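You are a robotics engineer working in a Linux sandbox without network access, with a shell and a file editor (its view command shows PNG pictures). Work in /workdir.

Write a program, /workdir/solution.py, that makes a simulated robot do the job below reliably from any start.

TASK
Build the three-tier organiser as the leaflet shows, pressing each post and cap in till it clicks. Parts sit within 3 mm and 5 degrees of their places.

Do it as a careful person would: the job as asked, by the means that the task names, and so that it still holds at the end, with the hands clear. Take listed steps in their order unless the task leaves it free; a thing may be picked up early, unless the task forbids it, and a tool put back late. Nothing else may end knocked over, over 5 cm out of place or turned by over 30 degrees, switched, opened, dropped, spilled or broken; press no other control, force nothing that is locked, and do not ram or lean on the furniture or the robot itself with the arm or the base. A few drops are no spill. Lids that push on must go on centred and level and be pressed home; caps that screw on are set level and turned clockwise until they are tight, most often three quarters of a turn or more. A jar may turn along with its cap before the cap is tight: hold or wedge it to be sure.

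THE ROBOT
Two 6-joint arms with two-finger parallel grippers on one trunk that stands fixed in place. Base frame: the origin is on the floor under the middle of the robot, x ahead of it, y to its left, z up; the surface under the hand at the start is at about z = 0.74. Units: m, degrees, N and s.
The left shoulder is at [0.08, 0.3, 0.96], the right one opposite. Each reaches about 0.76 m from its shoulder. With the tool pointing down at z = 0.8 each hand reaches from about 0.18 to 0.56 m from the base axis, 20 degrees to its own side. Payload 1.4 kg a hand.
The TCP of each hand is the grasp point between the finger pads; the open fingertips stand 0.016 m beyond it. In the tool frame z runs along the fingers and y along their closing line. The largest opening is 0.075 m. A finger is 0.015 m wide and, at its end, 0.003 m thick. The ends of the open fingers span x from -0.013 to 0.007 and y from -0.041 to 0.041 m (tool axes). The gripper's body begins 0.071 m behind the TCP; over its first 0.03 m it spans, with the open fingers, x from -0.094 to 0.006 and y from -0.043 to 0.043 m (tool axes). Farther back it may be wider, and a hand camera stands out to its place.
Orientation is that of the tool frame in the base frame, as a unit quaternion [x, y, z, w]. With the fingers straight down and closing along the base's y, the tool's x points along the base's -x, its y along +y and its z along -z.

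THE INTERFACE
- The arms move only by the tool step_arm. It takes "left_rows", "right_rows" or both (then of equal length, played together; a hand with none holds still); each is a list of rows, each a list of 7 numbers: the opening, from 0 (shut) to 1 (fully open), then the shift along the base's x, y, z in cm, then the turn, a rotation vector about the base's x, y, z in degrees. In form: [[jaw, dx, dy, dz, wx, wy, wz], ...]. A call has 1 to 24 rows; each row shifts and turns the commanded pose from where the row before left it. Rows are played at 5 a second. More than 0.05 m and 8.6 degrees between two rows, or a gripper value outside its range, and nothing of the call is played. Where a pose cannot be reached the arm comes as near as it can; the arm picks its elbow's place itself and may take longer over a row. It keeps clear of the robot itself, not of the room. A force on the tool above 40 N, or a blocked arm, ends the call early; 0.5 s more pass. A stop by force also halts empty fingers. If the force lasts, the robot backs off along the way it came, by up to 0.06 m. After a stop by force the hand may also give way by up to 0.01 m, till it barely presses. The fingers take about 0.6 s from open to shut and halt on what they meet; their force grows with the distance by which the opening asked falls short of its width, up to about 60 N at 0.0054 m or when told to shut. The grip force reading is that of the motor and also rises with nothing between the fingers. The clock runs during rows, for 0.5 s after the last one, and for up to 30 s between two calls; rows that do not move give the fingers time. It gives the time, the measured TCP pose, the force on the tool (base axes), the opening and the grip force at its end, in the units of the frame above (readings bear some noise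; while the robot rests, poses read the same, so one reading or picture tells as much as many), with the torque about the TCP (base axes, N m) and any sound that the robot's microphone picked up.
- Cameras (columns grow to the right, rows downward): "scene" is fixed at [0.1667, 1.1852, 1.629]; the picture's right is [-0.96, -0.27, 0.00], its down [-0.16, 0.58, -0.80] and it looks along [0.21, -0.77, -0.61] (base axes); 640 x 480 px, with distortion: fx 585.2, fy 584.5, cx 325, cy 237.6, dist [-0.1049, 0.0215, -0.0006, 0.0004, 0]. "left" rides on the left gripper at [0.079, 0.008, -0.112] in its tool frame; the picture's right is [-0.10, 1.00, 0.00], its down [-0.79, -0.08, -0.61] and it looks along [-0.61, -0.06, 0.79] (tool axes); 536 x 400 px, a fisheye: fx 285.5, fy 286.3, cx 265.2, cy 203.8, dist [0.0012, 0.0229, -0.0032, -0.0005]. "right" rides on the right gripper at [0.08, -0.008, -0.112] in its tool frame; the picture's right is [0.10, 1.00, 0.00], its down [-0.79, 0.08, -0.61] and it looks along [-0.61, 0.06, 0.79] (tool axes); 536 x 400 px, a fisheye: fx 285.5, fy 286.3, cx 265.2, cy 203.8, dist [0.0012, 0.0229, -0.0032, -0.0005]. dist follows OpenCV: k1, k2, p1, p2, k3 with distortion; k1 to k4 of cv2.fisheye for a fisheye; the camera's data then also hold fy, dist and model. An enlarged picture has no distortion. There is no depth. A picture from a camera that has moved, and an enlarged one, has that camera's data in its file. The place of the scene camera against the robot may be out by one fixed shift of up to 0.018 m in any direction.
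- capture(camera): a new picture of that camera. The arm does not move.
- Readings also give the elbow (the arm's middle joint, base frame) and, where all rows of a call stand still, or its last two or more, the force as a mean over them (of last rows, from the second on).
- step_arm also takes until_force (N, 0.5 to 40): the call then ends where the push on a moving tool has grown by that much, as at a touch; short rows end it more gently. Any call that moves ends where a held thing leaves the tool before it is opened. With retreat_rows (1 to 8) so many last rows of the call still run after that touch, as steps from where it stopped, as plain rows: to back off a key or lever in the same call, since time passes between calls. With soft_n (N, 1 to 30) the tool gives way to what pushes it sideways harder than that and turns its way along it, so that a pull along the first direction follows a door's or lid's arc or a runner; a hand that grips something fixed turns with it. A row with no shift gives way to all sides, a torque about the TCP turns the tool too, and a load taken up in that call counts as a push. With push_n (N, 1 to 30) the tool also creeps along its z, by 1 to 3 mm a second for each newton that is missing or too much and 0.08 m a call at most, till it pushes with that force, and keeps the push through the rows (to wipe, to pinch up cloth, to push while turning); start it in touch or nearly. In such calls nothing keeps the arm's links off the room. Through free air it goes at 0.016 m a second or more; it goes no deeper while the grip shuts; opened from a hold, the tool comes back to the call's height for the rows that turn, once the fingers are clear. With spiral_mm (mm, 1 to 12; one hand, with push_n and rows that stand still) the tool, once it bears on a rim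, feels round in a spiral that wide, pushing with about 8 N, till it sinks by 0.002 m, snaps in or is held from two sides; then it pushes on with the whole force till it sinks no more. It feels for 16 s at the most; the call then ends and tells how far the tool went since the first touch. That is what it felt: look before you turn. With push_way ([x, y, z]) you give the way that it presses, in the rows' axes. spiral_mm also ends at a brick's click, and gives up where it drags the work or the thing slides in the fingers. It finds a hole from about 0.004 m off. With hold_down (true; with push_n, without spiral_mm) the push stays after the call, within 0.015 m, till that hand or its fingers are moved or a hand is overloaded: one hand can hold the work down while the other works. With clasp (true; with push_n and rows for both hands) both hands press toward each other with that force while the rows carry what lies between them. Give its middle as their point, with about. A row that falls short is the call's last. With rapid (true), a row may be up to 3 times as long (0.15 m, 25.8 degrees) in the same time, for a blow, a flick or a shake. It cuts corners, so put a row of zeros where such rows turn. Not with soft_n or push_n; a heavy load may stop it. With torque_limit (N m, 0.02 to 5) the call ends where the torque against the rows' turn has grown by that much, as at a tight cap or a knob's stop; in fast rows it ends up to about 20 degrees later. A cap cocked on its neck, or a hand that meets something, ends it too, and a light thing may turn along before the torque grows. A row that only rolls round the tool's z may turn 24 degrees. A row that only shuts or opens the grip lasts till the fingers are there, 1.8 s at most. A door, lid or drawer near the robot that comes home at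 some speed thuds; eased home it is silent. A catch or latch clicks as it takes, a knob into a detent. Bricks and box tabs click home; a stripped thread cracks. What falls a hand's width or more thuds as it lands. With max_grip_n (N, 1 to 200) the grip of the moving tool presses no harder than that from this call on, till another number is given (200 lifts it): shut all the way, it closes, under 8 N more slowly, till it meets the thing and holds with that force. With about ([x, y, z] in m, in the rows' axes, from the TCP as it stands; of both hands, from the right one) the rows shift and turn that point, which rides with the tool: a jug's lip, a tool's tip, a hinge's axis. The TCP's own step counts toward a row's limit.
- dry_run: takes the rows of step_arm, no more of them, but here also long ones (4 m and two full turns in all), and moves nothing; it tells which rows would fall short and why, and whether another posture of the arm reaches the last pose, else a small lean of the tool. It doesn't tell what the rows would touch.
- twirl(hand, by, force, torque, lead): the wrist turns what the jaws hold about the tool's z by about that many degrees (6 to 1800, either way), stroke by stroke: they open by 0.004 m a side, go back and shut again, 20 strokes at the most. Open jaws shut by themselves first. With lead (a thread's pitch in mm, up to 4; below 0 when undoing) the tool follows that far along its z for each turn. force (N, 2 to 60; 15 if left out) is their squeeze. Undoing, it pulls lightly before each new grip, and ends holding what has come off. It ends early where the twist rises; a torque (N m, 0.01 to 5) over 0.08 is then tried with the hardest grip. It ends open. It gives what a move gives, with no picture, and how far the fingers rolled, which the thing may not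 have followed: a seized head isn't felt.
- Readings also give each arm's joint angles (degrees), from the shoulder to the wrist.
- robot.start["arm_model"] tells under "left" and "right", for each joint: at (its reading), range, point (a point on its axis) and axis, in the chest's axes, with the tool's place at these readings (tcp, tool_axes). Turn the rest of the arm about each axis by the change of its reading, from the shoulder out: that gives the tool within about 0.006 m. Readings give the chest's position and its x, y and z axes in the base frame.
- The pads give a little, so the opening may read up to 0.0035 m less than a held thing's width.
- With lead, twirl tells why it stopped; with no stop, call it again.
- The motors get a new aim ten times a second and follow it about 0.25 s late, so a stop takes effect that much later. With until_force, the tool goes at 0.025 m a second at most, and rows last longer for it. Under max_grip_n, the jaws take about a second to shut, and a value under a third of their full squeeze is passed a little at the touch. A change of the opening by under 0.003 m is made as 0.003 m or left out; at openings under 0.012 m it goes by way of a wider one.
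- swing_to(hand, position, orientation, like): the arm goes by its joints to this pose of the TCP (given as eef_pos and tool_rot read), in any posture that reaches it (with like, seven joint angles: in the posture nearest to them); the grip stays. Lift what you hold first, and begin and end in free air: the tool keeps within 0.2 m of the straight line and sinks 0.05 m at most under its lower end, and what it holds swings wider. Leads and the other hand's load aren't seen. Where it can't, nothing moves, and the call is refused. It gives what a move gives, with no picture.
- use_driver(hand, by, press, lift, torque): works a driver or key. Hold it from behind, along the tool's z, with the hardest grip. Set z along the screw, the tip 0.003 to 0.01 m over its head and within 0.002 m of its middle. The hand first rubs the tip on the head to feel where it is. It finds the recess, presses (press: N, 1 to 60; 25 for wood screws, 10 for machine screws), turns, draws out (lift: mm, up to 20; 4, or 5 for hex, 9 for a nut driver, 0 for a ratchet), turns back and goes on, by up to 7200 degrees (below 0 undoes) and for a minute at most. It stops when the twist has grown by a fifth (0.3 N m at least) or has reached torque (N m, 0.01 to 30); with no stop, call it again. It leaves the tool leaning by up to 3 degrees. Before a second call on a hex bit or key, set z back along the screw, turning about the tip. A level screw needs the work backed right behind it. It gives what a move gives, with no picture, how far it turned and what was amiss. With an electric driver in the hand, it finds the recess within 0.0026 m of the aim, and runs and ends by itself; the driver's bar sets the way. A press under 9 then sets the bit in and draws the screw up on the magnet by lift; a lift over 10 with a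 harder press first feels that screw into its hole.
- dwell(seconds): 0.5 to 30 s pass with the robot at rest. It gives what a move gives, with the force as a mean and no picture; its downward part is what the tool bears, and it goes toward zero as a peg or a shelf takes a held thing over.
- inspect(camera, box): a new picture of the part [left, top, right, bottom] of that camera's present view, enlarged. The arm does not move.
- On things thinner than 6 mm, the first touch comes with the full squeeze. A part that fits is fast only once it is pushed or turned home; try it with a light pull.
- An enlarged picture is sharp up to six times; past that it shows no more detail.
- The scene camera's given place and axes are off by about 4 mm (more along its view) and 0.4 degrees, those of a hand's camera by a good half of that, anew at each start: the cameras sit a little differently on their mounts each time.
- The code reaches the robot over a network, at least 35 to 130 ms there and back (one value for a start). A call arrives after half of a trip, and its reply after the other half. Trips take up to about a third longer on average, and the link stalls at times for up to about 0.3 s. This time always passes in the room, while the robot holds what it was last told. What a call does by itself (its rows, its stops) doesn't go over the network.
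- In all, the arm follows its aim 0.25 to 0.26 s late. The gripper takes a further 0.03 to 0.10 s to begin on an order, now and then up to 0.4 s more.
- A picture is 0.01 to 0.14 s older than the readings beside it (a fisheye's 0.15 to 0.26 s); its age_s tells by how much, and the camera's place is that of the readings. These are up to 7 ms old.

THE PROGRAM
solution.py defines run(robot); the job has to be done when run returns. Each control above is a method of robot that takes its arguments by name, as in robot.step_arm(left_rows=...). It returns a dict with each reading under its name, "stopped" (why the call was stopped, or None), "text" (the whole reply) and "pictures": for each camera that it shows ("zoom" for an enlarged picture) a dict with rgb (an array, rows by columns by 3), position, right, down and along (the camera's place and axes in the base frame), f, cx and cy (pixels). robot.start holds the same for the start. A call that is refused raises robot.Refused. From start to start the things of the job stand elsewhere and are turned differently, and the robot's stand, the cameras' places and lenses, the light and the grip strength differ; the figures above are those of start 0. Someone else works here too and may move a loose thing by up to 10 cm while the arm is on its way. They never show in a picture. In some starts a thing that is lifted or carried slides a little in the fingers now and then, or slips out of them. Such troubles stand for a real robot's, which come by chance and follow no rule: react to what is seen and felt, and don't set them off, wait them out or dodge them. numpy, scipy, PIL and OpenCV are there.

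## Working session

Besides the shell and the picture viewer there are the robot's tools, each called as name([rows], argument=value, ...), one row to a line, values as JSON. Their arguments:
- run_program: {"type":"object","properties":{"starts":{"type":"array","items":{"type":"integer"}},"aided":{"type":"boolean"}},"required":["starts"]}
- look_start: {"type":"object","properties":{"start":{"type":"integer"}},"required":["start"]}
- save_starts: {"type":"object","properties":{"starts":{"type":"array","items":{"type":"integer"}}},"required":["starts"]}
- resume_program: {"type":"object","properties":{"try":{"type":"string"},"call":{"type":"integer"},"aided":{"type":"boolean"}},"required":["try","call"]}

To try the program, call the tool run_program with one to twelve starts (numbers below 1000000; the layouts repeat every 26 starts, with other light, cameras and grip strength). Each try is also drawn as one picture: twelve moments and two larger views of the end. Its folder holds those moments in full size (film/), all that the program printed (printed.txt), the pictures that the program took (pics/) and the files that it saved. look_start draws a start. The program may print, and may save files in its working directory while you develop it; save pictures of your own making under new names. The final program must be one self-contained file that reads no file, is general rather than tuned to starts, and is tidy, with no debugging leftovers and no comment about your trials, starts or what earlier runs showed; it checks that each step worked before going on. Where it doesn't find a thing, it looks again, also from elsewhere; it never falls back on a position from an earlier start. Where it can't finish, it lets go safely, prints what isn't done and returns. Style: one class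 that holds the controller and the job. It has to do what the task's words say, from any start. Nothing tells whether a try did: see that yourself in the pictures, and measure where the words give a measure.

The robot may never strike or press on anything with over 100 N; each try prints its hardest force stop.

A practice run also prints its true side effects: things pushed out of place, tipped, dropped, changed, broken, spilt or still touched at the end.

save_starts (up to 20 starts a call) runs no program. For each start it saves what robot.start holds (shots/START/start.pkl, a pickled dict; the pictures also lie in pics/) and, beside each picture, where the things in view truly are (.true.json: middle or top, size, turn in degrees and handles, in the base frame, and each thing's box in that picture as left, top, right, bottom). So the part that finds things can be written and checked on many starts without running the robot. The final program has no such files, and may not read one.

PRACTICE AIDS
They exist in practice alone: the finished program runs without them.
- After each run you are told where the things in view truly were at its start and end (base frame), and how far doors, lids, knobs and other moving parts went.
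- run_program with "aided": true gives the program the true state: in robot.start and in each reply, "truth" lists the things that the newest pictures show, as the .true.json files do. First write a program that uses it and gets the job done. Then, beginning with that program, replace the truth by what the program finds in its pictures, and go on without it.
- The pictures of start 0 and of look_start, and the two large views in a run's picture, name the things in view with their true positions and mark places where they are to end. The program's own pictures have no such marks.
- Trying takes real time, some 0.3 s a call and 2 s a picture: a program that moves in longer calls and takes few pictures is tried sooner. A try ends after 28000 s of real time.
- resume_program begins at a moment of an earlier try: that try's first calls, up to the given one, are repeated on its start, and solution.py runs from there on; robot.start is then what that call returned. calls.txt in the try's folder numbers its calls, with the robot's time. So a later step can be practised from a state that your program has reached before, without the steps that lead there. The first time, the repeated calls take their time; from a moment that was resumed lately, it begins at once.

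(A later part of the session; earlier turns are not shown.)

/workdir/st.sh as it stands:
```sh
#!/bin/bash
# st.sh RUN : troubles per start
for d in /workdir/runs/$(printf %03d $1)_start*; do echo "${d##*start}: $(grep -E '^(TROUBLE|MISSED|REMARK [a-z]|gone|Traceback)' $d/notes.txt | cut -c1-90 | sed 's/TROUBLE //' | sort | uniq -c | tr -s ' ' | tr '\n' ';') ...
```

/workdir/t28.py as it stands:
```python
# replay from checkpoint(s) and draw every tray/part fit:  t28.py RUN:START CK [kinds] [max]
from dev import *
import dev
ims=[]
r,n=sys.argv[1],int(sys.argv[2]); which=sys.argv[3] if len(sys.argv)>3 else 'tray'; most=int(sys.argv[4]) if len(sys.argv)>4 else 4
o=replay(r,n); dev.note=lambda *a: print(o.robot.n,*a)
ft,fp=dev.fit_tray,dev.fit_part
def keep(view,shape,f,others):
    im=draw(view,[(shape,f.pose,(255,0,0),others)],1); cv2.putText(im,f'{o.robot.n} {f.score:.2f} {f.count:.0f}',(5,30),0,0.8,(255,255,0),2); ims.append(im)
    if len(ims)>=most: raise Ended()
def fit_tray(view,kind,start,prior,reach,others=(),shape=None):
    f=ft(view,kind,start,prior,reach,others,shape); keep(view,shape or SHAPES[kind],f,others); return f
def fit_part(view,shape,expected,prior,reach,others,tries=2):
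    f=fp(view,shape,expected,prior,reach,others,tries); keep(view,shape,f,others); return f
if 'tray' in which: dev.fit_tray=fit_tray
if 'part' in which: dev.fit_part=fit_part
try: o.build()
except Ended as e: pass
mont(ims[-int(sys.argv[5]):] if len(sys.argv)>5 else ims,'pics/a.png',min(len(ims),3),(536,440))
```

run_program(starts=[32,34,52,53,54,64,65,66,67,68,70,71])

```text
start 32: the program ran to its end; ended at 1124 s after 705 calls; force stops 0; side effects: none; picture: runs/029_start32/film.png
truly, at the start (base frame, m): small cream tray middle [0.681, 0.01, 0.759], turned 161.0 degrees; small green tray middle [0.572, 0.272, 0.755], turned 88.0 degrees; small blue tray middle [0.585, -0.43, 0.755], turned -94.0 degrees; long post middle [0.353, 0.253, 0.8], turned -85.0 degrees; long post middle [0.357, 0.205, 0.8], turned -85.0 degrees; long post middle [0.361, 0.157, 0.8], turned -85.0 degrees; long post middle [0.365, 0.109, 0.8], turned -85.0 degrees; short post middle [0.42, -0.152, 0.75], turned -5.0 degrees; short post middle [0.372, -0.539, 0.75], turned 89.0 degrees; short post middle [0.541, -0.159, 0.75], turned -11.0 degrees; short post middle [0.49, 0.003, 0.75], turned 127.0 degrees; post cap middle [0.479, 0.413, 0.753], turned 3.0 degrees; post cap middle [0.451, 0.274, 0.753], turned -143.0 degrees; post cap middle [0.501, -0.286, 0.753], turned 58.0 degrees; post cap middle [0.398, 0.009, 0.753], turned 139.0 degrees; post holder middle [0.355, 0.229, 0.75], turned -85.0 degrees
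truly, at the end (base frame, m): small cream tray middle [0.404, -0.047, 0.759], turned 90.0 degrees; small green tray middle [0.403, -0.048, 0.873], turned 90.0 degrees; small blue tray middle [0.404, -0.048, 0.958], turned -90.0 degrees; long post middle [0.349, 0.041, 0.817], turned 68.0 degrees; long post middle [0.459, 0.041, 0.817], turned 67.0 degrees; long post middle [0.349, -0.135, 0.817], turned -94.0 degrees; long post middle [0.459, -0.135, 0.817], turned -76.0 degrees; short post middle [0.458, -0.136, 0.915], turned -180.0 degrees; short post middle [0.458, 0.04, 0.915], turned -36.0 degrees; short post middle [0.348, -0.136, 0.915], turned 91.0 degrees; short post middle [0.348, 0.04, 0.915], turned 177.0 degrees; post cap middle [0.349, 0.04, 0.975], turned -51.0 degrees; post cap middle [0.459, 0.04, 0.975], turned -168.0 degrees; post cap middle [0.349, -0.136, 0.975], turned 85.0 degrees; post cap middle [0.459, -0.136, 0.975], turned 139.0 degrees; post holder middle [0.38, -0.32, 0.75], turned -90.0 degrees
The organiser is built; all posts and caps clicked.
real 1313 1801 troubles 0 missed 0

start 34: the program ran to its end; ended at 1114 s after 697 calls; force stops 0; side effects: none; picture: runs/029_start34/film.png
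truly, at the start (base frame, m): small cream tray middle [0.532, -0.05, 0.759], turned -69.0 degrees; small green tray middle [0.489, 0.3, 0.755], turned -84.0 degrees; small blue tray middle [0.529, -0.485, 0.755], turned 39.0 degrees; long post middle [0.29, 0.24, 0.8], turned -93.0 degrees; long post middle [0.287, 0.192, 0.8], turned -93.0 degrees; long post middle [0.285, 0.144, 0.8], turned -93.0 degrees; long post middle [0.282, 0.096, 0.8], turned -93.0 degrees; short post middle [0.366, -0.028, 0.75], turned -4.0 degrees; short post middle [0.262, -0.321, 0.75], turned -101.0 degrees; short post middle [0.346, -0.16, 0.75], turned -119.0 degrees; short post middle [0.257, -0.406, 0.75], turned 98.0 degrees; post cap middle [0.364, 0.267, 0.753], turned 18.0 degrees; post cap middle [0.294, 0.039, 0.753], turned -20.0 degrees; post cap middle [0.375, -0.554, 0.753], turned 85.0 degrees; post cap middle [0.281, -0.596, 0.753], turned 154.0 degrees; post holder middle [0.289, 0.216, 0.75], turned -93.0 degrees
truly, at the end (base frame, m): small cream tray middle [0.379, -0.056, 0.759], turned 44.0 degrees; small green tray middle [0.378, -0.056, 0.873], turned -136.0 degrees; small blue tray middle [0.378, -0.056, 0.958], turned 44.0 degrees; long post middle [0.404, 0.044, 0.817], turned 88.0 degrees; long post middle [0.277, -0.078, 0.817], turned -101.0 degrees; long post middle [0.353, -0.157, 0.817], turned -77.0 degrees; long post middle [0.48, -0.035, 0.817], turned -122.0 degrees; short post middle [0.353, -0.157, 0.915], turned 89.0 degrees; short post middle [0.403, 0.045, 0.915], turned -145.0 degrees; short post middle [0.48, -0.034, 0.915], turned 162.0 degrees; short post middle [0.277, -0.078, 0.915], turned -67.0 degrees; post cap middle [0.403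, 0.045, 0.975], turned -18.0 degrees; post cap middle [0.276, -0.077, 0.975], turned -31.0 degrees; post cap middle [0.479, -0.034, 0.975], turned 47.0 degrees; post cap middle [0.353, -0.156, 0.975], turned -126.0 degrees; post holder middle [0.33, -0.37, 0.75], turned -90.0 degrees
The organiser is built; all posts and caps clicked.
real 1315 1780 troubles 1 missed 0

start 52: the program ran to its end; ended at 973 s after 617 calls; force stops 0; side effects: none; picture: runs/029_start52/film.png
truly, at the start (base frame, m): small cream tray middle [0.497, 0.05, 0.759], turned 158.0 degrees; small green tray middle [0.535, 0.417, 0.755], turned 152.0 degrees; small blue tray middle [0.47, -0.404, 0.755], turned 102.0 degrees; long post middle [0.35, 0.343, 0.8], turned -95.0 degrees; long post middle [0.345, 0.296, 0.8], turned -95.0 degrees; long post middle [0.341, 0.248, 0.8], turned -95.0 degrees; long post middle [0.336, 0.2, 0.8], turned -95.0 degrees; short post middle [0.305, 0.056, 0.75], turned -153.0 degrees; short post middle [0.271, -0.247, 0.75], turned -72.0 degrees; short post middle [0.589, -0.145, 0.75], turned 130.0 degrees; short post middle [0.601, -0.213, 0.75], turned -145.0 degrees; post cap middle [0.257, 0.312, 0.753], turned 23.0 degrees; post cap middle [0.358, 0.52, 0.753], turned 9.0 degrees; post cap middle [0.441, -0.09, 0.753], turned 114.0 degrees; post cap middle [0.253, -0.353, 0.753], turned 129.0 degrees; post holder middle [0.348, 0.319, 0.75], turned -95.0 degrees
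truly, at the end (base frame, m): small cream tray middle [0.338, 0.015, 0.759], turned 75.0 degrees; small green tray middle [0.337, 0.015, 0.873], turned 75.0 degrees; small blue tray middle [0.337, 0.014, 0.958], turned -105.0 degrees; long post middle [0.414, 0.085, 0.817], turned 52.0 degrees; long post middle [0.261, -0.055, 0.817], turned -137.0 degrees; long post middle [0.367, -0.084, 0.817], turned -109.0 degrees; long post middle [0.308, 0.115, 0.817], turned -120.0 degrees; short post middle [0.414, 0.085, 0.915], turned 174.0 degrees; short post middle [0.308, 0.114, 0.915], turned 65.0 degrees; short post middle [0.367, -0.085, 0.915], turned -54.0 degrees; short post middle [0.261, -0.056, 0.915], turned -66.0 degrees; post cap middle [0.413, 0.084, 0.975], turned -1.0 degrees; post cap middle [0.307, 0.114, 0.975], turned 165.0 degrees; post cap middle [0.261, -0.056, 0.975], turned 135.0 degrees; post cap middle [0.367, -0.085, 0.975], turned 77.0 degrees; post holder middle [0.347, 0.319, 0.75], turned -96.0 degrees
The organiser is built; all posts and caps clicked.
real 1160 1642 troubles 1 missed 0

start 53: the program ran to its end; ended at 1890 s after 1048 calls; force stops 0; side effects: none; picture: runs/029_start53/film.png
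truly, at the start (base frame, m): small cream tray middle [0.527, 0.002, 0.759], turned 177.0 degrees; small green tray middle [0.533, 0.299, 0.755], turned 68.0 degrees; small blue tray middle [0.551, -0.377, 0.755], turned -89.0 degrees; long post middle [0.282, 0.243, 0.8], turned -87.0 degrees; long post middle [0.284, 0.195, 0.8], turned -87.0 degrees; long post middle [0.286, 0.147, 0.8], turned -87.0 degrees; long post middle [0.288, 0.099, 0.8], turned -87.0 degrees; short post middle [0.606, -0.217, 0.75], turned 78.0 degrees; short post middle [0.406, -0.496, 0.75], turned 143.0 degrees; short post middle [0.271, -0.264, 0.75], turned 64.0 degrees; short post middle [0.353, -0.148, 0.75], turned -144.0 degrees; post cap middle [0.391, 0.1, 0.753], turned -104.0 degrees; post cap middle [0.347, 0.319, 0.753], turned -162.0 degrees; post cap middle [0.392, -0.4, 0.753], turned 167.0 degrees; post cap middle [0.503, -0.22, 0.753], turned -2.0 degrees; post holder middle [0.33, -0.37, 0.75], turned -90.0 degrees
truly, at the end (base frame, m): small cream tray middle [0.368, -0.018, 0.759], turned -135.0 degrees; small green tray middle [0.368, -0.019, 0.873], turned 45.0 degrees; small blue tray middle [0.367, -0.019, 0.958], turned 45.0 degrees; long post middle [0.392, 0.083, 0.817], turned 94.0 degrees; long post middle [0.267, -0.041, 0.817], turned -104.0 degrees; long post middle [0.345, -0.12, 0.817], turned -79.0 degrees; long post middle [0.47, 0.005, 0.817], turned -115.0 degrees; short post middle [0.344, -0.12, 0.915], turned -73.0 degrees; short post middle [0.266, -0.042, 0.915], turned -95.0 degrees; short post middle [0.469, 0.004, 0.915], turned -58.0 degrees; short post middle [0.392, 0.082, 0.915], turned -150.0 degrees; post cap middle [0.266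, -0.042, 0.975], turned -130.0 degrees; post cap middle [0.384, 0.246, 0.755], turned -135.0 degrees; post cap middle [0.343, -0.12, 0.975], turned -148.0 degrees; post cap middle [0.391, 0.082, 0.975], turned 43.0 degrees; post holder middle [0.33, -0.37, 0.75], turned -90.0 degrees
Stopped, since the cap is not where it was. Not fitted: 1 x cap.
real 1983 2643 troubles 16 missed 0

start 54: the program ran to its end; ended at 1056 s after 691 calls; force stops 0; side effects: none; picture: runs/029_start54/film.png
truly, at the start (base frame, m): small cream tray middle [0.536, 0.083, 0.759], turned 8.0 degrees; small green tray middle [0.581, 0.305, 0.755], turned -172.0 degrees; small blue tray middle [0.565, -0.24, 0.755], turned -85.0 degrees; long post middle [0.414, 0.368, 0.8], turned -92.0 degrees; long post middle [0.413, 0.32, 0.8], turned -92.0 degrees; long post middle [0.411, 0.272, 0.8], turned -92.0 degrees; long post middle [0.409, 0.224, 0.8], turned -92.0 degrees; short post middle [0.38, -0.044, 0.75], turned -66.0 degrees; short post middle [0.475, -0.439, 0.75], turned 8.0 degrees; short post middle [0.355, -0.35, 0.75], turned -66.0 degrees; short post middle [0.689, 0.021, 0.75], turned -121.0 degrees; post cap middle [0.342, 0.388, 0.753], turned 15.0 degrees; post cap middle [0.56, 0.435, 0.753], turned 134.0 degrees; post cap middle [0.652, -0.063, 0.753], turned -169.0 degrees; post cap middle [0.35, -0.14, 0.753], turned -31.0 degrees; post holder middle [0.43, -0.27, 0.75], turned -90.0 degrees
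truly, at the end (base frame, m): small cream tray middle [0.398, 0.025, 0.759], turned -90.0 degrees; small green tray middle [0.398, 0.025, 0.873], turned 90.0 degrees; small blue tray middle [0.398, 0.025, 0.958], turned -90.0 degrees; long post middle [0.453, -0.063, 0.817], turned 13.0 degrees; long post middle [0.343, -0.063, 0.817], turned -129.0 degrees; long post middle [0.454, 0.113, 0.817], turned -93.0 degrees; long post middle [0.344, 0.113, 0.817], turned -119.0 degrees; short post middle [0.343, 0.113, 0.915], turned -177.0 degrees; short post middle [0.343, -0.063, 0.915], turned 143.0 degrees; short post middle [0.453, -0.063, 0.915], turned 134.0 degrees; short post middle [0.453, 0.113, 0.915], turned -43.0 degrees; post cap middle [0.453, 0.113, 0.975], turned -21.0 degrees; post cap middle [0.343, 0.113, 0.975], turned 88.0 degrees; post cap middle [0.453, -0.063, 0.975], turned -160.0 degrees; post cap middle [0.343, -0.063, 0.975], turned -21.0 degrees; post holder middle [0.412, 0.344, 0.75], turned -92.0 degrees
The organiser is built; all posts and caps clicked.
real 1256 1654 troubles 3 missed 1

start 64: the program ran to its end; ended at 1117 s after 671 calls; force stops 0; side effects: none; picture: runs/029_start64/film.png
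truly, at the start (base frame, m): small cream tray middle [0.653, -0.121, 0.759], turned -163.0 degrees; small green tray middle [0.539, 0.187, 0.755], turned -140.0 degrees; small blue tray middle [0.57, -0.347, 0.755], turned -79.0 degrees; long post middle [0.36, 0.293, 0.8], turned -91.0 degrees; long post middle [0.359, 0.245, 0.8], turned -91.0 degrees; long post middle [0.359, 0.197, 0.8], turned -91.0 degrees; long post middle [0.358, 0.149, 0.8], turned -91.0 degrees; short post middle [0.277, -0.503, 0.75], turned 74.0 degrees; short post middle [0.477, -0.544, 0.75], turned -166.0 degrees; short post middle [0.384, -0.133, 0.75], turned -37.0 degrees; short post middle [0.378, -0.561, 0.75], turned -149.0 degrees; post cap middle [0.348, 0.036, 0.753], turned -141.0 degrees; post cap middle [0.468, 0.333, 0.753], turned 9.0 degrees; post cap middle [0.435, -0.3, 0.753], turned 120.0 degrees; post cap middle [0.412, -0.215, 0.753], turned -132.0 degrees; post holder middle [0.33, -0.37, 0.75], turned -90.0 degrees
truly, at the end (base frame, m): small cream tray middle [0.375, -0.004, 0.759], turned -90.0 degrees; small green tray middle [0.375, -0.005, 0.873], turned 90.0 degrees; small blue tray middle [0.375, -0.005, 0.958], turned -90.0 degrees; long post middle [0.319, 0.083, 0.817], turned 63.0 degrees; long post middle [0.429, 0.084, 0.817], turned 71.0 degrees; long post middle [0.321, -0.093, 0.817], turned -109.0 degrees; long post middle [0.431, -0.092, 0.817], turned -91.0 degrees; short post middle [0.32, -0.093, 0.915], turned -78.0 degrees; short post middle [0.429, 0.084, 0.915], turned -180.0 degrees; short post middle [0.319, 0.083, 0.915], turned 79.0 degrees; short post middle [0.43, -0.092, 0.915], turned -126.0 degrees; post cap middle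 [0.43, -0.093, 0.975], turned -160.0 degrees; post cap middle [0.429, 0.083, 0.975], turned -17.0 degrees; post cap middle [0.319, 0.083, 0.975], turned 174.0 degrees; post cap middle [0.32, -0.093, 0.975], turned -104.0 degrees; post holder middle [0.33, -0.37, 0.75], turned -90.0 degrees
The organiser is built; all posts and caps clicked.
real 1299 1861 troubles 0 missed 0

start 65: the program ran to its end; ended at 925 s after 619 calls; force stops 0; side effects: none; picture: runs/029_start65/film.png
truly, at the start (base frame, m): small cream tray middle [0.502, -0.032, 0.759], turned -106.0 degrees; small green tray middle [0.535, 0.256, 0.755], turned -144.0 degrees; small blue tray middle [0.565, -0.406, 0.755], turned 155.0 degrees; long post middle [0.338, 0.205, 0.8], turned -89.0 degrees; long post middle [0.339, 0.157, 0.8], turned -89.0 degrees; long post middle [0.34, 0.109, 0.8], turned -89.0 degrees; long post middle [0.341, 0.061, 0.8], turned -89.0 degrees; short post middle [0.339, -0.03, 0.75], turned -34.0 degrees; short post middle [0.528, -0.199, 0.75], turned 49.0 degrees; short post middle [0.336, -0.595, 0.75], turned -10.0 degrees; short post middle [0.343, -0.179, 0.75], turned -16.0 degrees; post cap middle [0.412, 0.495, 0.753], turned 29.0 degrees; post cap middle [0.353, 0.371, 0.753], turned -73.0 degrees; post cap middle [0.669, -0.15, 0.753], turned -91.0 degrees; post cap middle [0.431, -0.634, 0.753], turned 45.0 degrees; post holder middle [0.338, 0.181, 0.75], turned -89.0 degrees
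truly, at the end (base frame, m): small cream tray middle [0.425, -0.021, 0.759], turned -135.0 degrees; small green tray middle [0.425, -0.021, 0.873], turned -135.0 degrees; small blue tray middle [0.425, -0.021, 0.958], turned -135.0 degrees; long post middle [0.448, 0.08, 0.817], turned 83.0 degrees; long post middle [0.324, -0.045, 0.817], turned -96.0 degrees; long post middle [0.402, -0.122, 0.817], turned -86.0 degrees; long post middle [0.526, 0.002, 0.817], turned -104.0 degrees; short post middle [0.526, 0.002, 0.915], turned 162.0 degrees; short post middle [0.324, -0.045, 0.915], turned -63.0 degrees; short post middle [0.402, -0.122, 0.915], turned -82.0 degrees; short post middle [0.448, 0.08, 0.915], turned 81.0 degrees; post cap middle [0.448, 0.08, 0.975], turned -25.0 degrees; post cap middle [0.323, -0.045, 0.975], turned -144.0 degrees; post cap middle [0.526, 0.002, 0.975], turned -73.0 degrees; post cap middle [0.401, -0.122, 0.975], turned 104.0 degrees; post holder middle [0.38, -0.37, 0.75], turned -90.0 degrees
The organiser is built; all posts and caps clicked.
real 1134 1507 troubles 0 missed 0

start 66: the program ran to its end; ended at 1399 s after 816 calls; force stops 0; side effects: none; picture: runs/029_start66/film.png
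truly, at the start (base frame, m): small cream tray middle [0.651, 0.117, 0.759], turned 7.0 degrees; small green tray middle [0.663, 0.468, 0.755], turned 90.0 degrees; small blue tray middle [0.677, -0.214, 0.755], turned -79.0 degrees; long post middle [0.465, 0.384, 0.8], turned -96.0 degrees; long post middle [0.46, 0.336, 0.8], turned -96.0 degrees; long post middle [0.455, 0.289, 0.8], turned -96.0 degrees; long post middle [0.451, 0.241, 0.8], turned -96.0 degrees; short post middle [0.504, -0.035, 0.75], turned -91.0 degrees; short post middle [0.674, -0.019, 0.75], turned -119.0 degrees; short post middle [0.529, -0.316, 0.75], turned -116.0 degrees; short post middle [0.424, -0.028, 0.75], turned 152.0 degrees; post cap middle [0.361, 0.377, 0.753], turned -77.0 degrees; post cap middle [0.481, 0.152, 0.753], turned -80.0 degrees; post cap middle [0.36, -0.139, 0.753], turned -125.0 degrees; post cap middle [0.497, 0.072, 0.753], turned -115.0 degrees; post holder middle [0.43, -0.22, 0.75], turned -90.0 degrees
truly, at the end (base frame, m): small cream tray middle [0.423, 0.035, 0.759], turned -90.0 degrees; small green tray middle [0.422, 0.035, 0.873], turned 90.0 degrees; small blue tray middle [0.422, 0.035, 0.958], turned -90.0 degrees; long post middle [0.478, 0.123, 0.817], turned -132.0 degrees; long post middle [0.367, -0.052, 0.817], turned -141.0 degrees; long post middle [0.477, -0.053, 0.817], turned -115.0 degrees; long post middle [0.368, 0.124, 0.817], turned 57.0 degrees; short post middle [0.368, 0.123, 0.915], turned 18.0 degrees; short post middle [0.478, 0.123, 0.915], turned -103.0 degrees; short post middle [0.477, -0.053, 0.915], turned -137.0 degrees; short post middle [0.367, -0.053, 0.915], turned 158.0 degrees; post cap middle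 [0.367, 0.123, 0.975], turned -115.0 degrees; post cap middle [0.477, 0.122, 0.975], turned -91.0 degrees; post cap middle [0.366, -0.053, 0.975], turned -107.0 degrees; post cap middle [0.476, -0.054, 0.975], turned -95.0 degrees; post holder middle [0.462, 0.36, 0.75], turned -96.0 degrees
The organiser is built; all posts and caps clicked.
real 1593 2224 troubles 10 missed 1

start 67: the program ran to its end; ended at 3354 s after 1763 calls; force stops 0; side effects: rk short2 on the floor; picture: runs/029_start67/film.png
truly, at the start (base frame, m): small cream tray middle [0.637, -0.141, 0.759], turned -53.0 degrees; small green tray middle [0.557, 0.322, 0.755], turned -44.0 degrees; small blue tray middle [0.613, -0.472, 0.755], turned -118.0 degrees; long post middle [0.366, 0.211, 0.8], turned -85.0 degrees; long post middle [0.37, 0.163, 0.8], turned -85.0 degrees; long post middle [0.374, 0.115, 0.8], turned -85.0 degrees; long post middle [0.378, 0.067, 0.8], turned -85.0 degrees; short post middle [0.493, -0.208, 0.75], turned -93.0 degrees; short post middle [0.439, -0.6, 0.75], turned 104.0 degrees; short post middle [0.288, -0.202, 0.75], turned -104.0 degrees; short post middle [0.415, -0.181, 0.75], turned -169.0 degrees; post cap middle [0.461, 0.001, 0.753], turned -90.0 degrees; post cap middle [0.411, -0.11, 0.753], turned -23.0 degrees; post cap middle [0.369, -0.623, 0.753], turned -129.0 degrees; post cap middle [0.304, -0.35, 0.753], turned -48.0 degrees; post holder middle [0.38, -0.42, 0.75], turned -90.0 degrees
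truly, at the end (base frame, m): small cream tray middle [0.399, -0.04, 0.759], turned 1.0 degrees; small green tray middle [0.399, -0.04, 0.873], turned 1.0 degrees; small blue tray middle [0.613, -0.472, 0.755], turned -118.0 degrees; long post middle [0.311, -0.096, 0.817], turned 60.0 degrees; long post middle [0.486, 0.016, 0.817], turned -93.0 degrees; long post middle [0.31, 0.014, 0.817], turned 77.0 degrees; long post middle [0.487, -0.094, 0.817], turned -103.0 degrees; short post middle [0.312, -0.096, 0.915], turned -16.0 degrees; short post middle [0.487, 0.016, 0.915], turned 138.0 degrees; short post middle [0.304, 0.069, 0.01], turned 163.0 degrees; short post middle [0.488, -0.094, 0.915], turned -65.0 degrees; post cap middle [0.473, -0.401, 0.753], turned -137.0 degrees; post cap middle [0.497, -0.326, 0.753], turned -53.0 degrees; post cap middle [0.369, -0.623, 0.753], turned -129.0 degrees; post cap middle [0.304, -0.35, 0.753], turned -48.0 degrees; post holder middle [0.38, -0.42, 0.75], turned -90.0 degrees
Stopped, since cannot find the short post. Not fitted: 1 x short post, 1 x blue tray, 4 x cap.
real 3156 4302 troubles 16 missed 0

start 68: the program ran to its end; ended at 976 s after 639 calls; force stops 0; side effects: none; picture: runs/029_start68/film.png
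truly, at the start (base frame, m): small cream tray middle [0.499, -0.094, 0.759], turned -88.0 degrees; small green tray middle [0.597, 0.297, 0.755], turned -10.0 degrees; small blue tray middle [0.607, -0.405, 0.755], turned -162.0 degrees; long post middle [0.346, 0.292, 0.8], turned -92.0 degrees; long post middle [0.344, 0.244, 0.8], turned -92.0 degrees; long post middle [0.342, 0.196, 0.8], turned -92.0 degrees; long post middle [0.341, 0.148, 0.8], turned -92.0 degrees; short post middle [0.659, -0.121, 0.75], turned 58.0 degrees; short post middle [0.341, -0.013, 0.75], turned -119.0 degrees; short post middle [0.525, -0.274, 0.75], turned -7.0 degrees; short post middle [0.36, -0.157, 0.75], turned 71.0 degrees; post cap middle [0.552, 0.184, 0.753], turned -135.0 degrees; post cap middle [0.465, 0.09, 0.753], turned 128.0 degrees; post cap middle [0.316, -0.253, 0.753], turned -145.0 degrees; post cap middle [0.499, -0.532, 0.753], turned -17.0 degrees; post holder middle [0.345, 0.268, 0.75], turned -92.0 degrees
truly, at the end (base frame, m): small cream tray middle [0.374, -0.019, 0.759], turned -90.0 degrees; small green tray middle [0.373, -0.019, 0.873], turned -90.0 degrees; small blue tray middle [0.373, -0.02, 0.958], turned -90.0 degrees; long post middle [0.429, 0.069, 0.817], turned 69.0 degrees; long post middle [0.429, -0.107, 0.817], turned 44.0 degrees; long post middle [0.319, -0.107, 0.817], turned -100.0 degrees; long post middle [0.319, 0.069, 0.817], turned -110.0 degrees; short post middle [0.428, -0.107, 0.915], turned -81.0 degrees; short post middle [0.428, 0.069, 0.915], turned 180.0 degrees; short post middle [0.318, -0.108, 0.915], turned -63.0 degrees; short post middle [0.318, 0.068, 0.915], turned -9.0 degrees; post cap middle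 [0.318, 0.068, 0.975], turned -163.0 degrees; post cap middle [0.428, 0.068, 0.975], turned 129.0 degrees; post cap middle [0.318, -0.108, 0.975], turned -119.0 degrees; post cap middle [0.428, -0.108, 0.975], turned 33.0 degrees; post holder middle [0.38, -0.37, 0.75], turned -90.0 degrees
The organiser is built; all posts and caps clicked.
real 1162 1556 troubles 0 missed 0

start 70: the program ran to its end; ended at 1054 s after 675 calls; force stops 0; side effects: none; picture: runs/029_start70/film.png
truly, at the start (base frame, m): small cream tray middle [0.596, -0.004, 0.759], turned 113.0 degrees; small green tray middle [0.572, 0.291, 0.755], turned 144.0 degrees; small blue tray middle [0.563, -0.247, 0.755], turned 81.0 degrees; long post middle [0.38, 0.304, 0.8], turned -90.0 degrees; long post middle [0.38, 0.256, 0.8], turned -90.0 degrees; long post middle [0.38, 0.208, 0.8], turned -90.0 degrees; long post middle [0.38, 0.16, 0.8], turned -90.0 degrees; short post middle [0.429, -0.025, 0.75], turned -137.0 degrees; short post middle [0.459, -0.428, 0.75], turned -98.0 degrees; short post middle [0.387, -0.531, 0.75], turned 165.0 degrees; short post middle [0.423, -0.116, 0.75], turned -56.0 degrees; post cap middle [0.318, 0.259, 0.753], turned -71.0 degrees; post cap middle [0.426, 0.323, 0.753], turned -90.0 degrees; post cap middle [0.641, -0.411, 0.753], turned 47.0 degrees; post cap middle [0.463, -0.266, 0.753], turned 134.0 degrees; post holder middle [0.38, 0.28, 0.75], turned -90.0 degrees
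truly, at the end (base frame, m): small cream tray middle [0.376, 0.007, 0.759], turned 90.0 degrees; small green tray middle [0.376, 0.007, 0.873], turned 90.0 degrees; small blue tray middle [0.376, 0.007, 0.958], turned 89.0 degrees; long post middle [0.321, 0.095, 0.817], turned 54.0 degrees; long post middle [0.431, 0.095, 0.817], turned -97.0 degrees; long post middle [0.321, -0.081, 0.817], turned -117.0 degrees; long post middle [0.431, -0.081, 0.817], turned -90.0 degrees; short post middle [0.322, 0.096, 0.915], turned 57.0 degrees; short post middle [0.321, -0.08, 0.915], turned -75.0 degrees; short post middle [0.431, -0.081, 0.915], turned 56.0 degrees; short post middle [0.432, 0.095, 0.915], turned 35.0 degrees; post cap middle [0.322, 0.096, 0.975], turned -53.0 degrees; post cap middle [0.432, 0.095, 0.975], turned -120.0 degrees; post cap middle [0.43, -0.081, 0.975], turned 82.0 degrees; post cap middle [0.32, -0.08, 0.975], turned -27.0 degrees; post holder middle [0.38, -0.32, 0.75], turned -90.0 degrees
The organiser is built; all posts and caps clicked.
real 1287 1735 troubles 0 missed 0

start 71: the program ran to its end; ended at 1144 s after 697 calls; force stops 0; side effects: none; picture: runs/029_start71/film.png
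truly, at the start (base frame, m): small cream tray middle [0.49, -0.07, 0.759], turned -90.0 degrees; small green tray middle [0.549, 0.183, 0.755], turned 54.0 degrees; small blue tray middle [0.699, -0.27, 0.755], turned -171.0 degrees; long post middle [0.387, 0.247, 0.8], turned -88.0 degrees; long post middle [0.388, 0.199, 0.8], turned -88.0 degrees; long post middle [0.39, 0.151, 0.8], turned -88.0 degrees; long post middle [0.391, 0.103, 0.8], turned -88.0 degrees; short post middle [0.524, -0.354, 0.75], turned -152.0 degrees; short post middle [0.628, -0.046, 0.75], turned 137.0 degrees; short post middle [0.577, -0.439, 0.75], turned 71.0 degrees; short post middle [0.351, -0.155, 0.75], turned -154.0 degrees; post cap middle [0.32, 0.223, 0.753], turned -70.0 degrees; post cap middle [0.556, 0.351, 0.753], turned -179.0 degrees; post cap middle [0.506, -0.236, 0.753], turned -88.0 degrees; post cap middle [0.323, -0.431, 0.753], turned 92.0 degrees; post holder middle [0.38, -0.37, 0.75], turned -90.0 degrees
truly, at the end (base frame, m): small cream tray middle [0.385, -0.043, 0.759], turned -90.0 degrees; small green tray middle [0.385, -0.043, 0.873], turned 90.0 degrees; small blue tray middle [0.384, -0.043, 0.958], turned -90.0 degrees; long post middle [0.33, 0.045, 0.817], turned 57.0 degrees; long post middle [0.44, 0.046, 0.817], turned 64.0 degrees; long post middle [0.331, -0.131, 0.817], turned -96.0 degrees; long post middle [0.441, -0.13, 0.817], turned -124.0 degrees; short post middle [0.44, -0.131, 0.915], turned -65.0 degrees; short post middle [0.439, 0.045, 0.915], turned -87.0 degrees; short post middle [0.33, -0.132, 0.915], turned -57.0 degrees; short post middle [0.329, 0.044, 0.915], turned 48.0 degrees; post cap middle [0.439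, 0.045, 0.975], turned -133.0 degrees; post cap middle [0.329, 0.044, 0.975], turned 135.0 degrees; post cap middle [0.44, -0.131, 0.975], turned -70.0 degrees; post cap middle [0.33, -0.132, 0.975], turned 146.0 degrees; post holder middle [0.38, -0.37, 0.75], turned -90.0 degrees
The organiser is built; all posts and caps clicked.
real 1320 1859 troubles 0 missed 0
```

```bash
cd /workdir
cp -r src old/src_029; ./st.sh 29; grep -n -B22 -m1 "cannot find the short" runs/029_start67/notes.txt | cut -c1-170
```

```text
32:  searches 0 moves 20
34:  1 the cap is not where it was; searches 1 moves 20
52:  1 the cap is not where it was; searches 1 moves 18
53:  3 cannot find the cap; 13 the cap is not where it was; searches 66 moves 30
54:  1 MISSED; 1 the fingers did not shut on the short post; 1 the short post is not where it was; 1 there is no way to take a short post; searches 2 moves 18
64:  searches 0 moves 19
65:  searches 0 moves 16
66:  1 MISSED; 1 the fingers did not get round the short post; 3 the right arm cannot follow that line; 5 the short post has moved; 1 the short post is not where it was; searches 1 moves 31
67:  15 cannot find the short post; 1 gone short [ 0.28 -0.2 0.75]; 1 the short post is not where it was; searches 210 moves 15
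68:  searches 0 moves 18
70:  searches 0 moves 19
71:  searches 0 moves 19
280-9.0 p [470.9  18.  924.8] F [-0.4 -0.9 10.3]
281-13.0 p [470.6  17.9 923. ] F [-0.9 -5.5 14.3]
282-17.0 p [470.6  18.3 920.9] F [ 0.7 -0.4 17.4] heard: snap
283-[ck 676 t=1188] short
284-search ['short'] right [-13.48   1.35 109.29  63.42  66.18  68.67]
285-search ['short'] right [ 31.85  -0.38 112.19  50.39 124.57 -59.51]
286-sight blue 0.71 268 [-0.98 -0.01 -0.56]
287-search ['short'] right [ 27.12  -1.06 101.36  77.07  71.28  -1.79]
288-search ['short'] right [ 26.58  14.07  85.85  60.42 101.12 -91.91]
289-search ['short'] left [ 28.57  15.5   97.21  60.32 105.01 -83.02]
290-sight blue 0.22 136 [49.63 -4.46  0.26]
291-search ['short'] left [-13.34  25.96  87.97  36.59 122.46 -80.4 ]
292-search ['short'] right [-41.5   17.78  73.39  68.58  83.08  73.85]
293-sight blue 0.75 289 [ 0.9  -1.19 -0.17]
294-search ['short'] right [-18.7   33.14  88.02  57.    62.03  99.22]
295-sight blue 0.77 419 [ 0.77  0.94 -0.11]
296-search ['short'] left [  0.33  34.01  56.72  77.93 120.25 -79.67]
297-search ['short'] left [ 17.35   6.31  90.98  75.22  85.74 -24.27]
298-sight cream 0.6 314 [-0.48  0.98 -0.14]
299-search ['short'] left [ 25.42  42.65  61.75  83.06 110.13 -80.03]
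300-search ['short'] right [-23.81  41.37  52.44  63.52  87.45  81.5 ]
301-sight blue 0.78 522 [ 0.96 -0.32 -0.11]
302:TROUBLE cannot find the short post
```

```bash
cd /workdir && grep -n -B14 -A50 -m1 "TROUBLE" runs/029_start53/notes.txt | cut -c1-170
```

```text
245-settled [ 0.84 -0.17  0.03]
246-width 0.0214 49.9
247-load cap 0.66 39 [-0.38  0.01  0.34] [-0.29 -0.56  0.13]
248-load cap 0.65 38 [ 0.22 -0.03 -0.42] [-0.06  0.05  0.03]
249-sight cream 0.73 476 [-1.81 -0.13 -0.47]
250-load cap 0.66 39 [-0.22  0.03  0.43] [ 0.05  0.01 -0.03]
251-sight cream 0.7 431 [ 0.21 -0.19 -0.15]
252-entry [ 0.01 -0.39 14.04]
253-height [-0.23] [0.84 0.35]
254-9.0 p [ 337.6 -119.6  989.8] F [ 0.6  1.  12.1]
255-13.0 p [ 337.2 -119.9  988.4] F [ 0.1  0.2 14.2] heard: snap
256-[ck 576 t=912] cap
257-move BUILD cap left cost 1.1 beta -24 pick [ -1.  15. 144.   0. 100.  25.] place [33. 13. 87. 56. 88. -2.]
258-relocate cap upright 0.08 0 0.08 5 [-18.89   5.61  -0.2 ]
259:TROUBLE the cap is not where it was
260-[ck 581 t=924] cap
261-search ['cap'] left [ 15.92  17.25  95.08  46.28 122.17 -87.58]
262-search ['cap'] left [ 2.73  4.31 99.99 60.22 78.32 72.89]
263-search ['cap'] right [-14.06  32.26  52.68  80.29  99.29 -73.49]
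264-search ['cap'] left [ 43.47   1.04 110.34  80.76 121.69 -80.2 ]
265-sight cream 0.79 213 [-0.11 -0.52 -0.75]
266-move BUILD cap right cost 1.2 beta -34 pick [ 12.  34. 117.  -6.  93.   0.] place [49. 29. 68. 48. 89. -6.]
267-relocate cap upright 0.72 0 0.72 56 [ 2.81  0.93 -1.01]
268-relocate cap upright 0.71 0 0.71 56 [ 0.12 -0.18 -0.3 ]
269-settled [1.99 0.47 0.71]
270-width 0.0212 50.6
271-load cap 0.59 39 [-0.94  0.03  0.67] [-0.18 -0.13  0.11]
272-load cap 0.65 42 [ 0.04 -0.02 -0.04] [-0.01  0.09  0.01]
273-sight cream 0.73 187 [ 0.25  1.22 -0.2 ]
274-load cap 0.66 43 [ 0.01  0.01 -0.05] [-0.01 -0.01  0.  ]
275-sight cream 0.7 190 [-0.49 -0.11 -0.01]
276-entry [ 0.01  0.27 12.5 ]
277-height [-0.34] [-0.23  0.24]
278-9.0 p [383.9  78.5 989.6] F [-0.7 -0.2 10. ]
279-13.0 p [382.9  77.5 988. ] F [-0.5 -1.  13.4]
280-17.0 p [382.6  77.  985.7] F [-0.4  0.7 18.1] heard: snap
281-[ck 637 t=1023] cap
282-move BUILD cap left cost 2.6 beta 42 pick [  9.  22. 134.   6.  81. -46.] place [ 18.  41.  63.  68.  47. 103.]
283-relocate cap propped 0.36 0 0.36 22 [ 0.83 -1.17  0.43]
284-TROUBLE the cap is not where it was
285-[ck 642 t=1036] cap
286-search ['cap'] left [ 4.75 17.74 91.74 75.79 86.34 45.01]
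287-move BUILD cap left cost 2.9 beta 42 pick [  3.  27. 125.  16.  72. -31.] place [ 18.  41.  63.  68.  47. 103.]
288-relocate cap propped 0.35 0 0.35 21 [-0.49 -2.88  0.93]
289-TROUBLE the cap is not where it was
290-[ck 650 t=1050] cap
291-search ['cap'] left [ 12.65   1.93 108.48  59.53  93.63 -83.51]
292-move BUILD cap left cost 3.7 beta 42 pick [-10.  28. 136.   1.  43. -69.] place [ 18.  41.  63.  68.  47. 103.]
293-relocate cap lying 0.45 0 0.45 28 [-2.18  1.08  0.88]
294-TROUBLE the cap is not where it was
295-[ck 660 t=1067] cap
296-search ['cap'] left [ 5.58 27.12 73.06 82.44 68.51 41.83]
297-sight cream 0.77 308 [ 0.61 -0.9   0.37]
298-search ['cap'] left [-24.31  36.68  78.85  73.92  61.66  57.25]
299-search ['cap'] right [  2.58  29.66  70.87  61.79 116.66 -89.48]
300-search ['cap'] left [ -3.17   1.48 111.47  75.87  56.51  97.2 ]
301-sight cream 0.75 84 [-0.44 -0.07 -0.47]
302-search ['cap'] left [ -5.04  46.88  58.72  49.2  123.13 -99.72]
303-search ['cap'] right [ 25.98  49.28  51.51  78.85 113.46 -77.38]
304-search ['cap'] left [-21.24  31.08  71.35  79.63  56.14  78.02]
305-search ['cap'] right [-26.86  49.57  46.93  82.1  103.55   1.55]
306-search ['cap'] right [-44.63  42.32  50.63  75.49  73.05  92.62]
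307-search ['cap'] right [ -1.29  10.33 114.33  34.1   64.49  87.57]
308-search ['cap'] left [-28.23  30.36  69.03  81.88 110.1  -85.66]
309-search ['cap'] left [ -3.41  28.6   79.07  76.1  116.61 -88.51]
```

```bash
cd /workdir && python3 t28.py 29:53 637 part 12 | tail -8
```

```text
637 move BUILD cap left cost 2.6 beta 42 pick [  9.  22. 134.   6.  81. -46.] place [ 18.  41.  63.  68.  47. 103.]
```

```bash
cd /workdir && grep -n "^move\|^\[ck\|TROUBLE\|gone\|REMARK" runs/029_start67/notes.txt | cut -c1-170 | head -48; grep -n -B12 -A3 "gone short" runs/029_start67/notes.txt | cut -c1-150
```

```text
45:[ck 77 t=123] long
47:move shift cap right cost 1.1 beta -0 pick [30. 47. 86. 44. 91.  2.] place [-3. 56. 70. 53. 92.  0.]
55:[ck 101 t=178] long
56:move shift cap right cost 1.1 beta -12 pick [38. 58. 65. 44. 91.  2.] place [-13.  42.  95.  29.  91.  -3.]
64:[ck 124 t=216] long
65:move shift cream right cost 1.1 beta -24 pick [ 24.  64.  54.  37.  86. -11.] place [ 43.  25. 124.  12.  74. -43.]
73:[ck 150 t=253] long
74:move BUILD long right cost 1.0 beta -52 pick [ 52.  35. 123. -32.  97.   6.] place [ 26.  29. 127. -31.  90.   0.]
89:[ck 182 t=314] long
90:move BUILD long left cost 1.0 beta 48 pick [ 55.  53.  86.  67. 133. -51.] place [27. 48. 90. 63. 47. 66.]
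104:[ck 218 t=367] long
105:move BUILD long right cost 1.0 beta -52 pick [ 60.  45. 102. -21. 104.  11.] place [ 38.  37. 112. -23.  92.   2.]
120:[ck 252 t=419] long
121:move BUILD long left cost 1.1 beta 48 pick [ 42.  47.  96.  66. 130. -46.] place [39. 57. 72. 59. 43. 84.]
135:[ck 288 t=472] green
136:move BUILD green left cost 0.8 beta -24 pick [ -8.  64.  56.  46.  73. -48.] place [ 44.  31.  87.  46. 108.  45.]
148:[ck 319 t=513] short
149:move BUILD short right cost 3.8 beta -68 pick [18. 65. 62. 72. 89.  8.] place [ 26.  11. 136. -37.  89.   1.]
151:TROUBLE the short post is not where it was
152:[ck 325 t=529] short
153:REMARK 326 heard: thud
156:gone short [ 0.28 -0.2   0.75]
164:move shift short right cost 6.0 beta 105 pick [ 4. 48. 93. 35. 75. 99.] place [-23.  64.  61.  58.  76.  75.]
172:[ck 381 t=647] short
182:move BUILD short right cost 2.1 beta 54 pick [ -5.  58.  70.  51. 126.  93.] place [ 10.  27. 108.  67.  41.  62.]
196:[ck 436 t=742] short
207:move shift short right cost 6.0 beta -78 pick [ 21.  38. 111.  41.  93.  -8.] place [ 1. 53. 80. 46. 81. 88.]
215:[ck 484 t=857] short
226:move BUILD short right cost 2.1 beta 54 pick [  0.  54.  78.  50.  57. -94.] place [ 5. 47. 73. 64. 37. 84.]
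240:[ck 551 t=967] short
249:move shift short right cost 6.5 beta -90 pick [-41.  65.  55.  58.  92.  36.] place [ 6. 47. 90. 41. 93. 84.]
257:[ck 608 t=1081] short
268:move BUILD short right cost 2.2 beta 54 pick [   1.   53.   81.   54.   58. -104.] place [  57.   49.   69.   51.  145. -100.]
283:[ck 676 t=1188] short
302:TROUBLE cannot find the short post
303:[ck 742 t=1314] short
323:TROUBLE cannot find the short post
324:[ck 819 t=1452] short
343:TROUBLE cannot find the short post
344:[ck 892 t=1604] short
366:TROUBLE cannot find the short post
367:[ck 960 t=1734] short
384:TROUBLE cannot find the short post
385:[ck 1041 t=1895] short
404:TROUBLE cannot find the short post
405:[ck 1106 t=2019] short
424:TROUBLE cannot find the short post
425:[ck 1176 t=2164] short
144-load green 0.6 363 [-0.08  0.17 -0.22] [-0.06 -0.    0.04]
145-entry [-0.32 -0.99 12.28]
146-load green 0.62 368 [ 0.02  0.11 -0.14] [ 0.27 -0.03 -0.01]
147-height [-0.94 -0.04  0.23 -0.66] [-1.63  1.04]
148-[ck 319 t=513] short
149-move BUILD short right cost 3.8 beta -68 pick [18. 65. 62. 72. 89.  8.] place [ 26.  11. 136. -37.  89.   1.]
150-relocate short lying 0.04 0 0.04 5 [11.79 -7.27  0.06]
151-TROUBLE the short post is not where it was
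152-[ck 325 t=529] short
153-REMARK 326 heard: thud
154-search ['short'] right [-13.71   2.1   92.56  83.87  78.14  45.15]
155-sight cream 0.76 244 [ 2.23  0.29 -0.17]
156:gone short [ 0.28 -0.2   0.75]
157-search ['short'] right [ 17.46  26.67  64.43  79.24  91.27 -72.35]
158-sight cream 0.65 186 [0.82 1.03 0.79]
159-search ['short'] left [ 26.74  15.33  85.5   73.63 119.23 -86.36]
```

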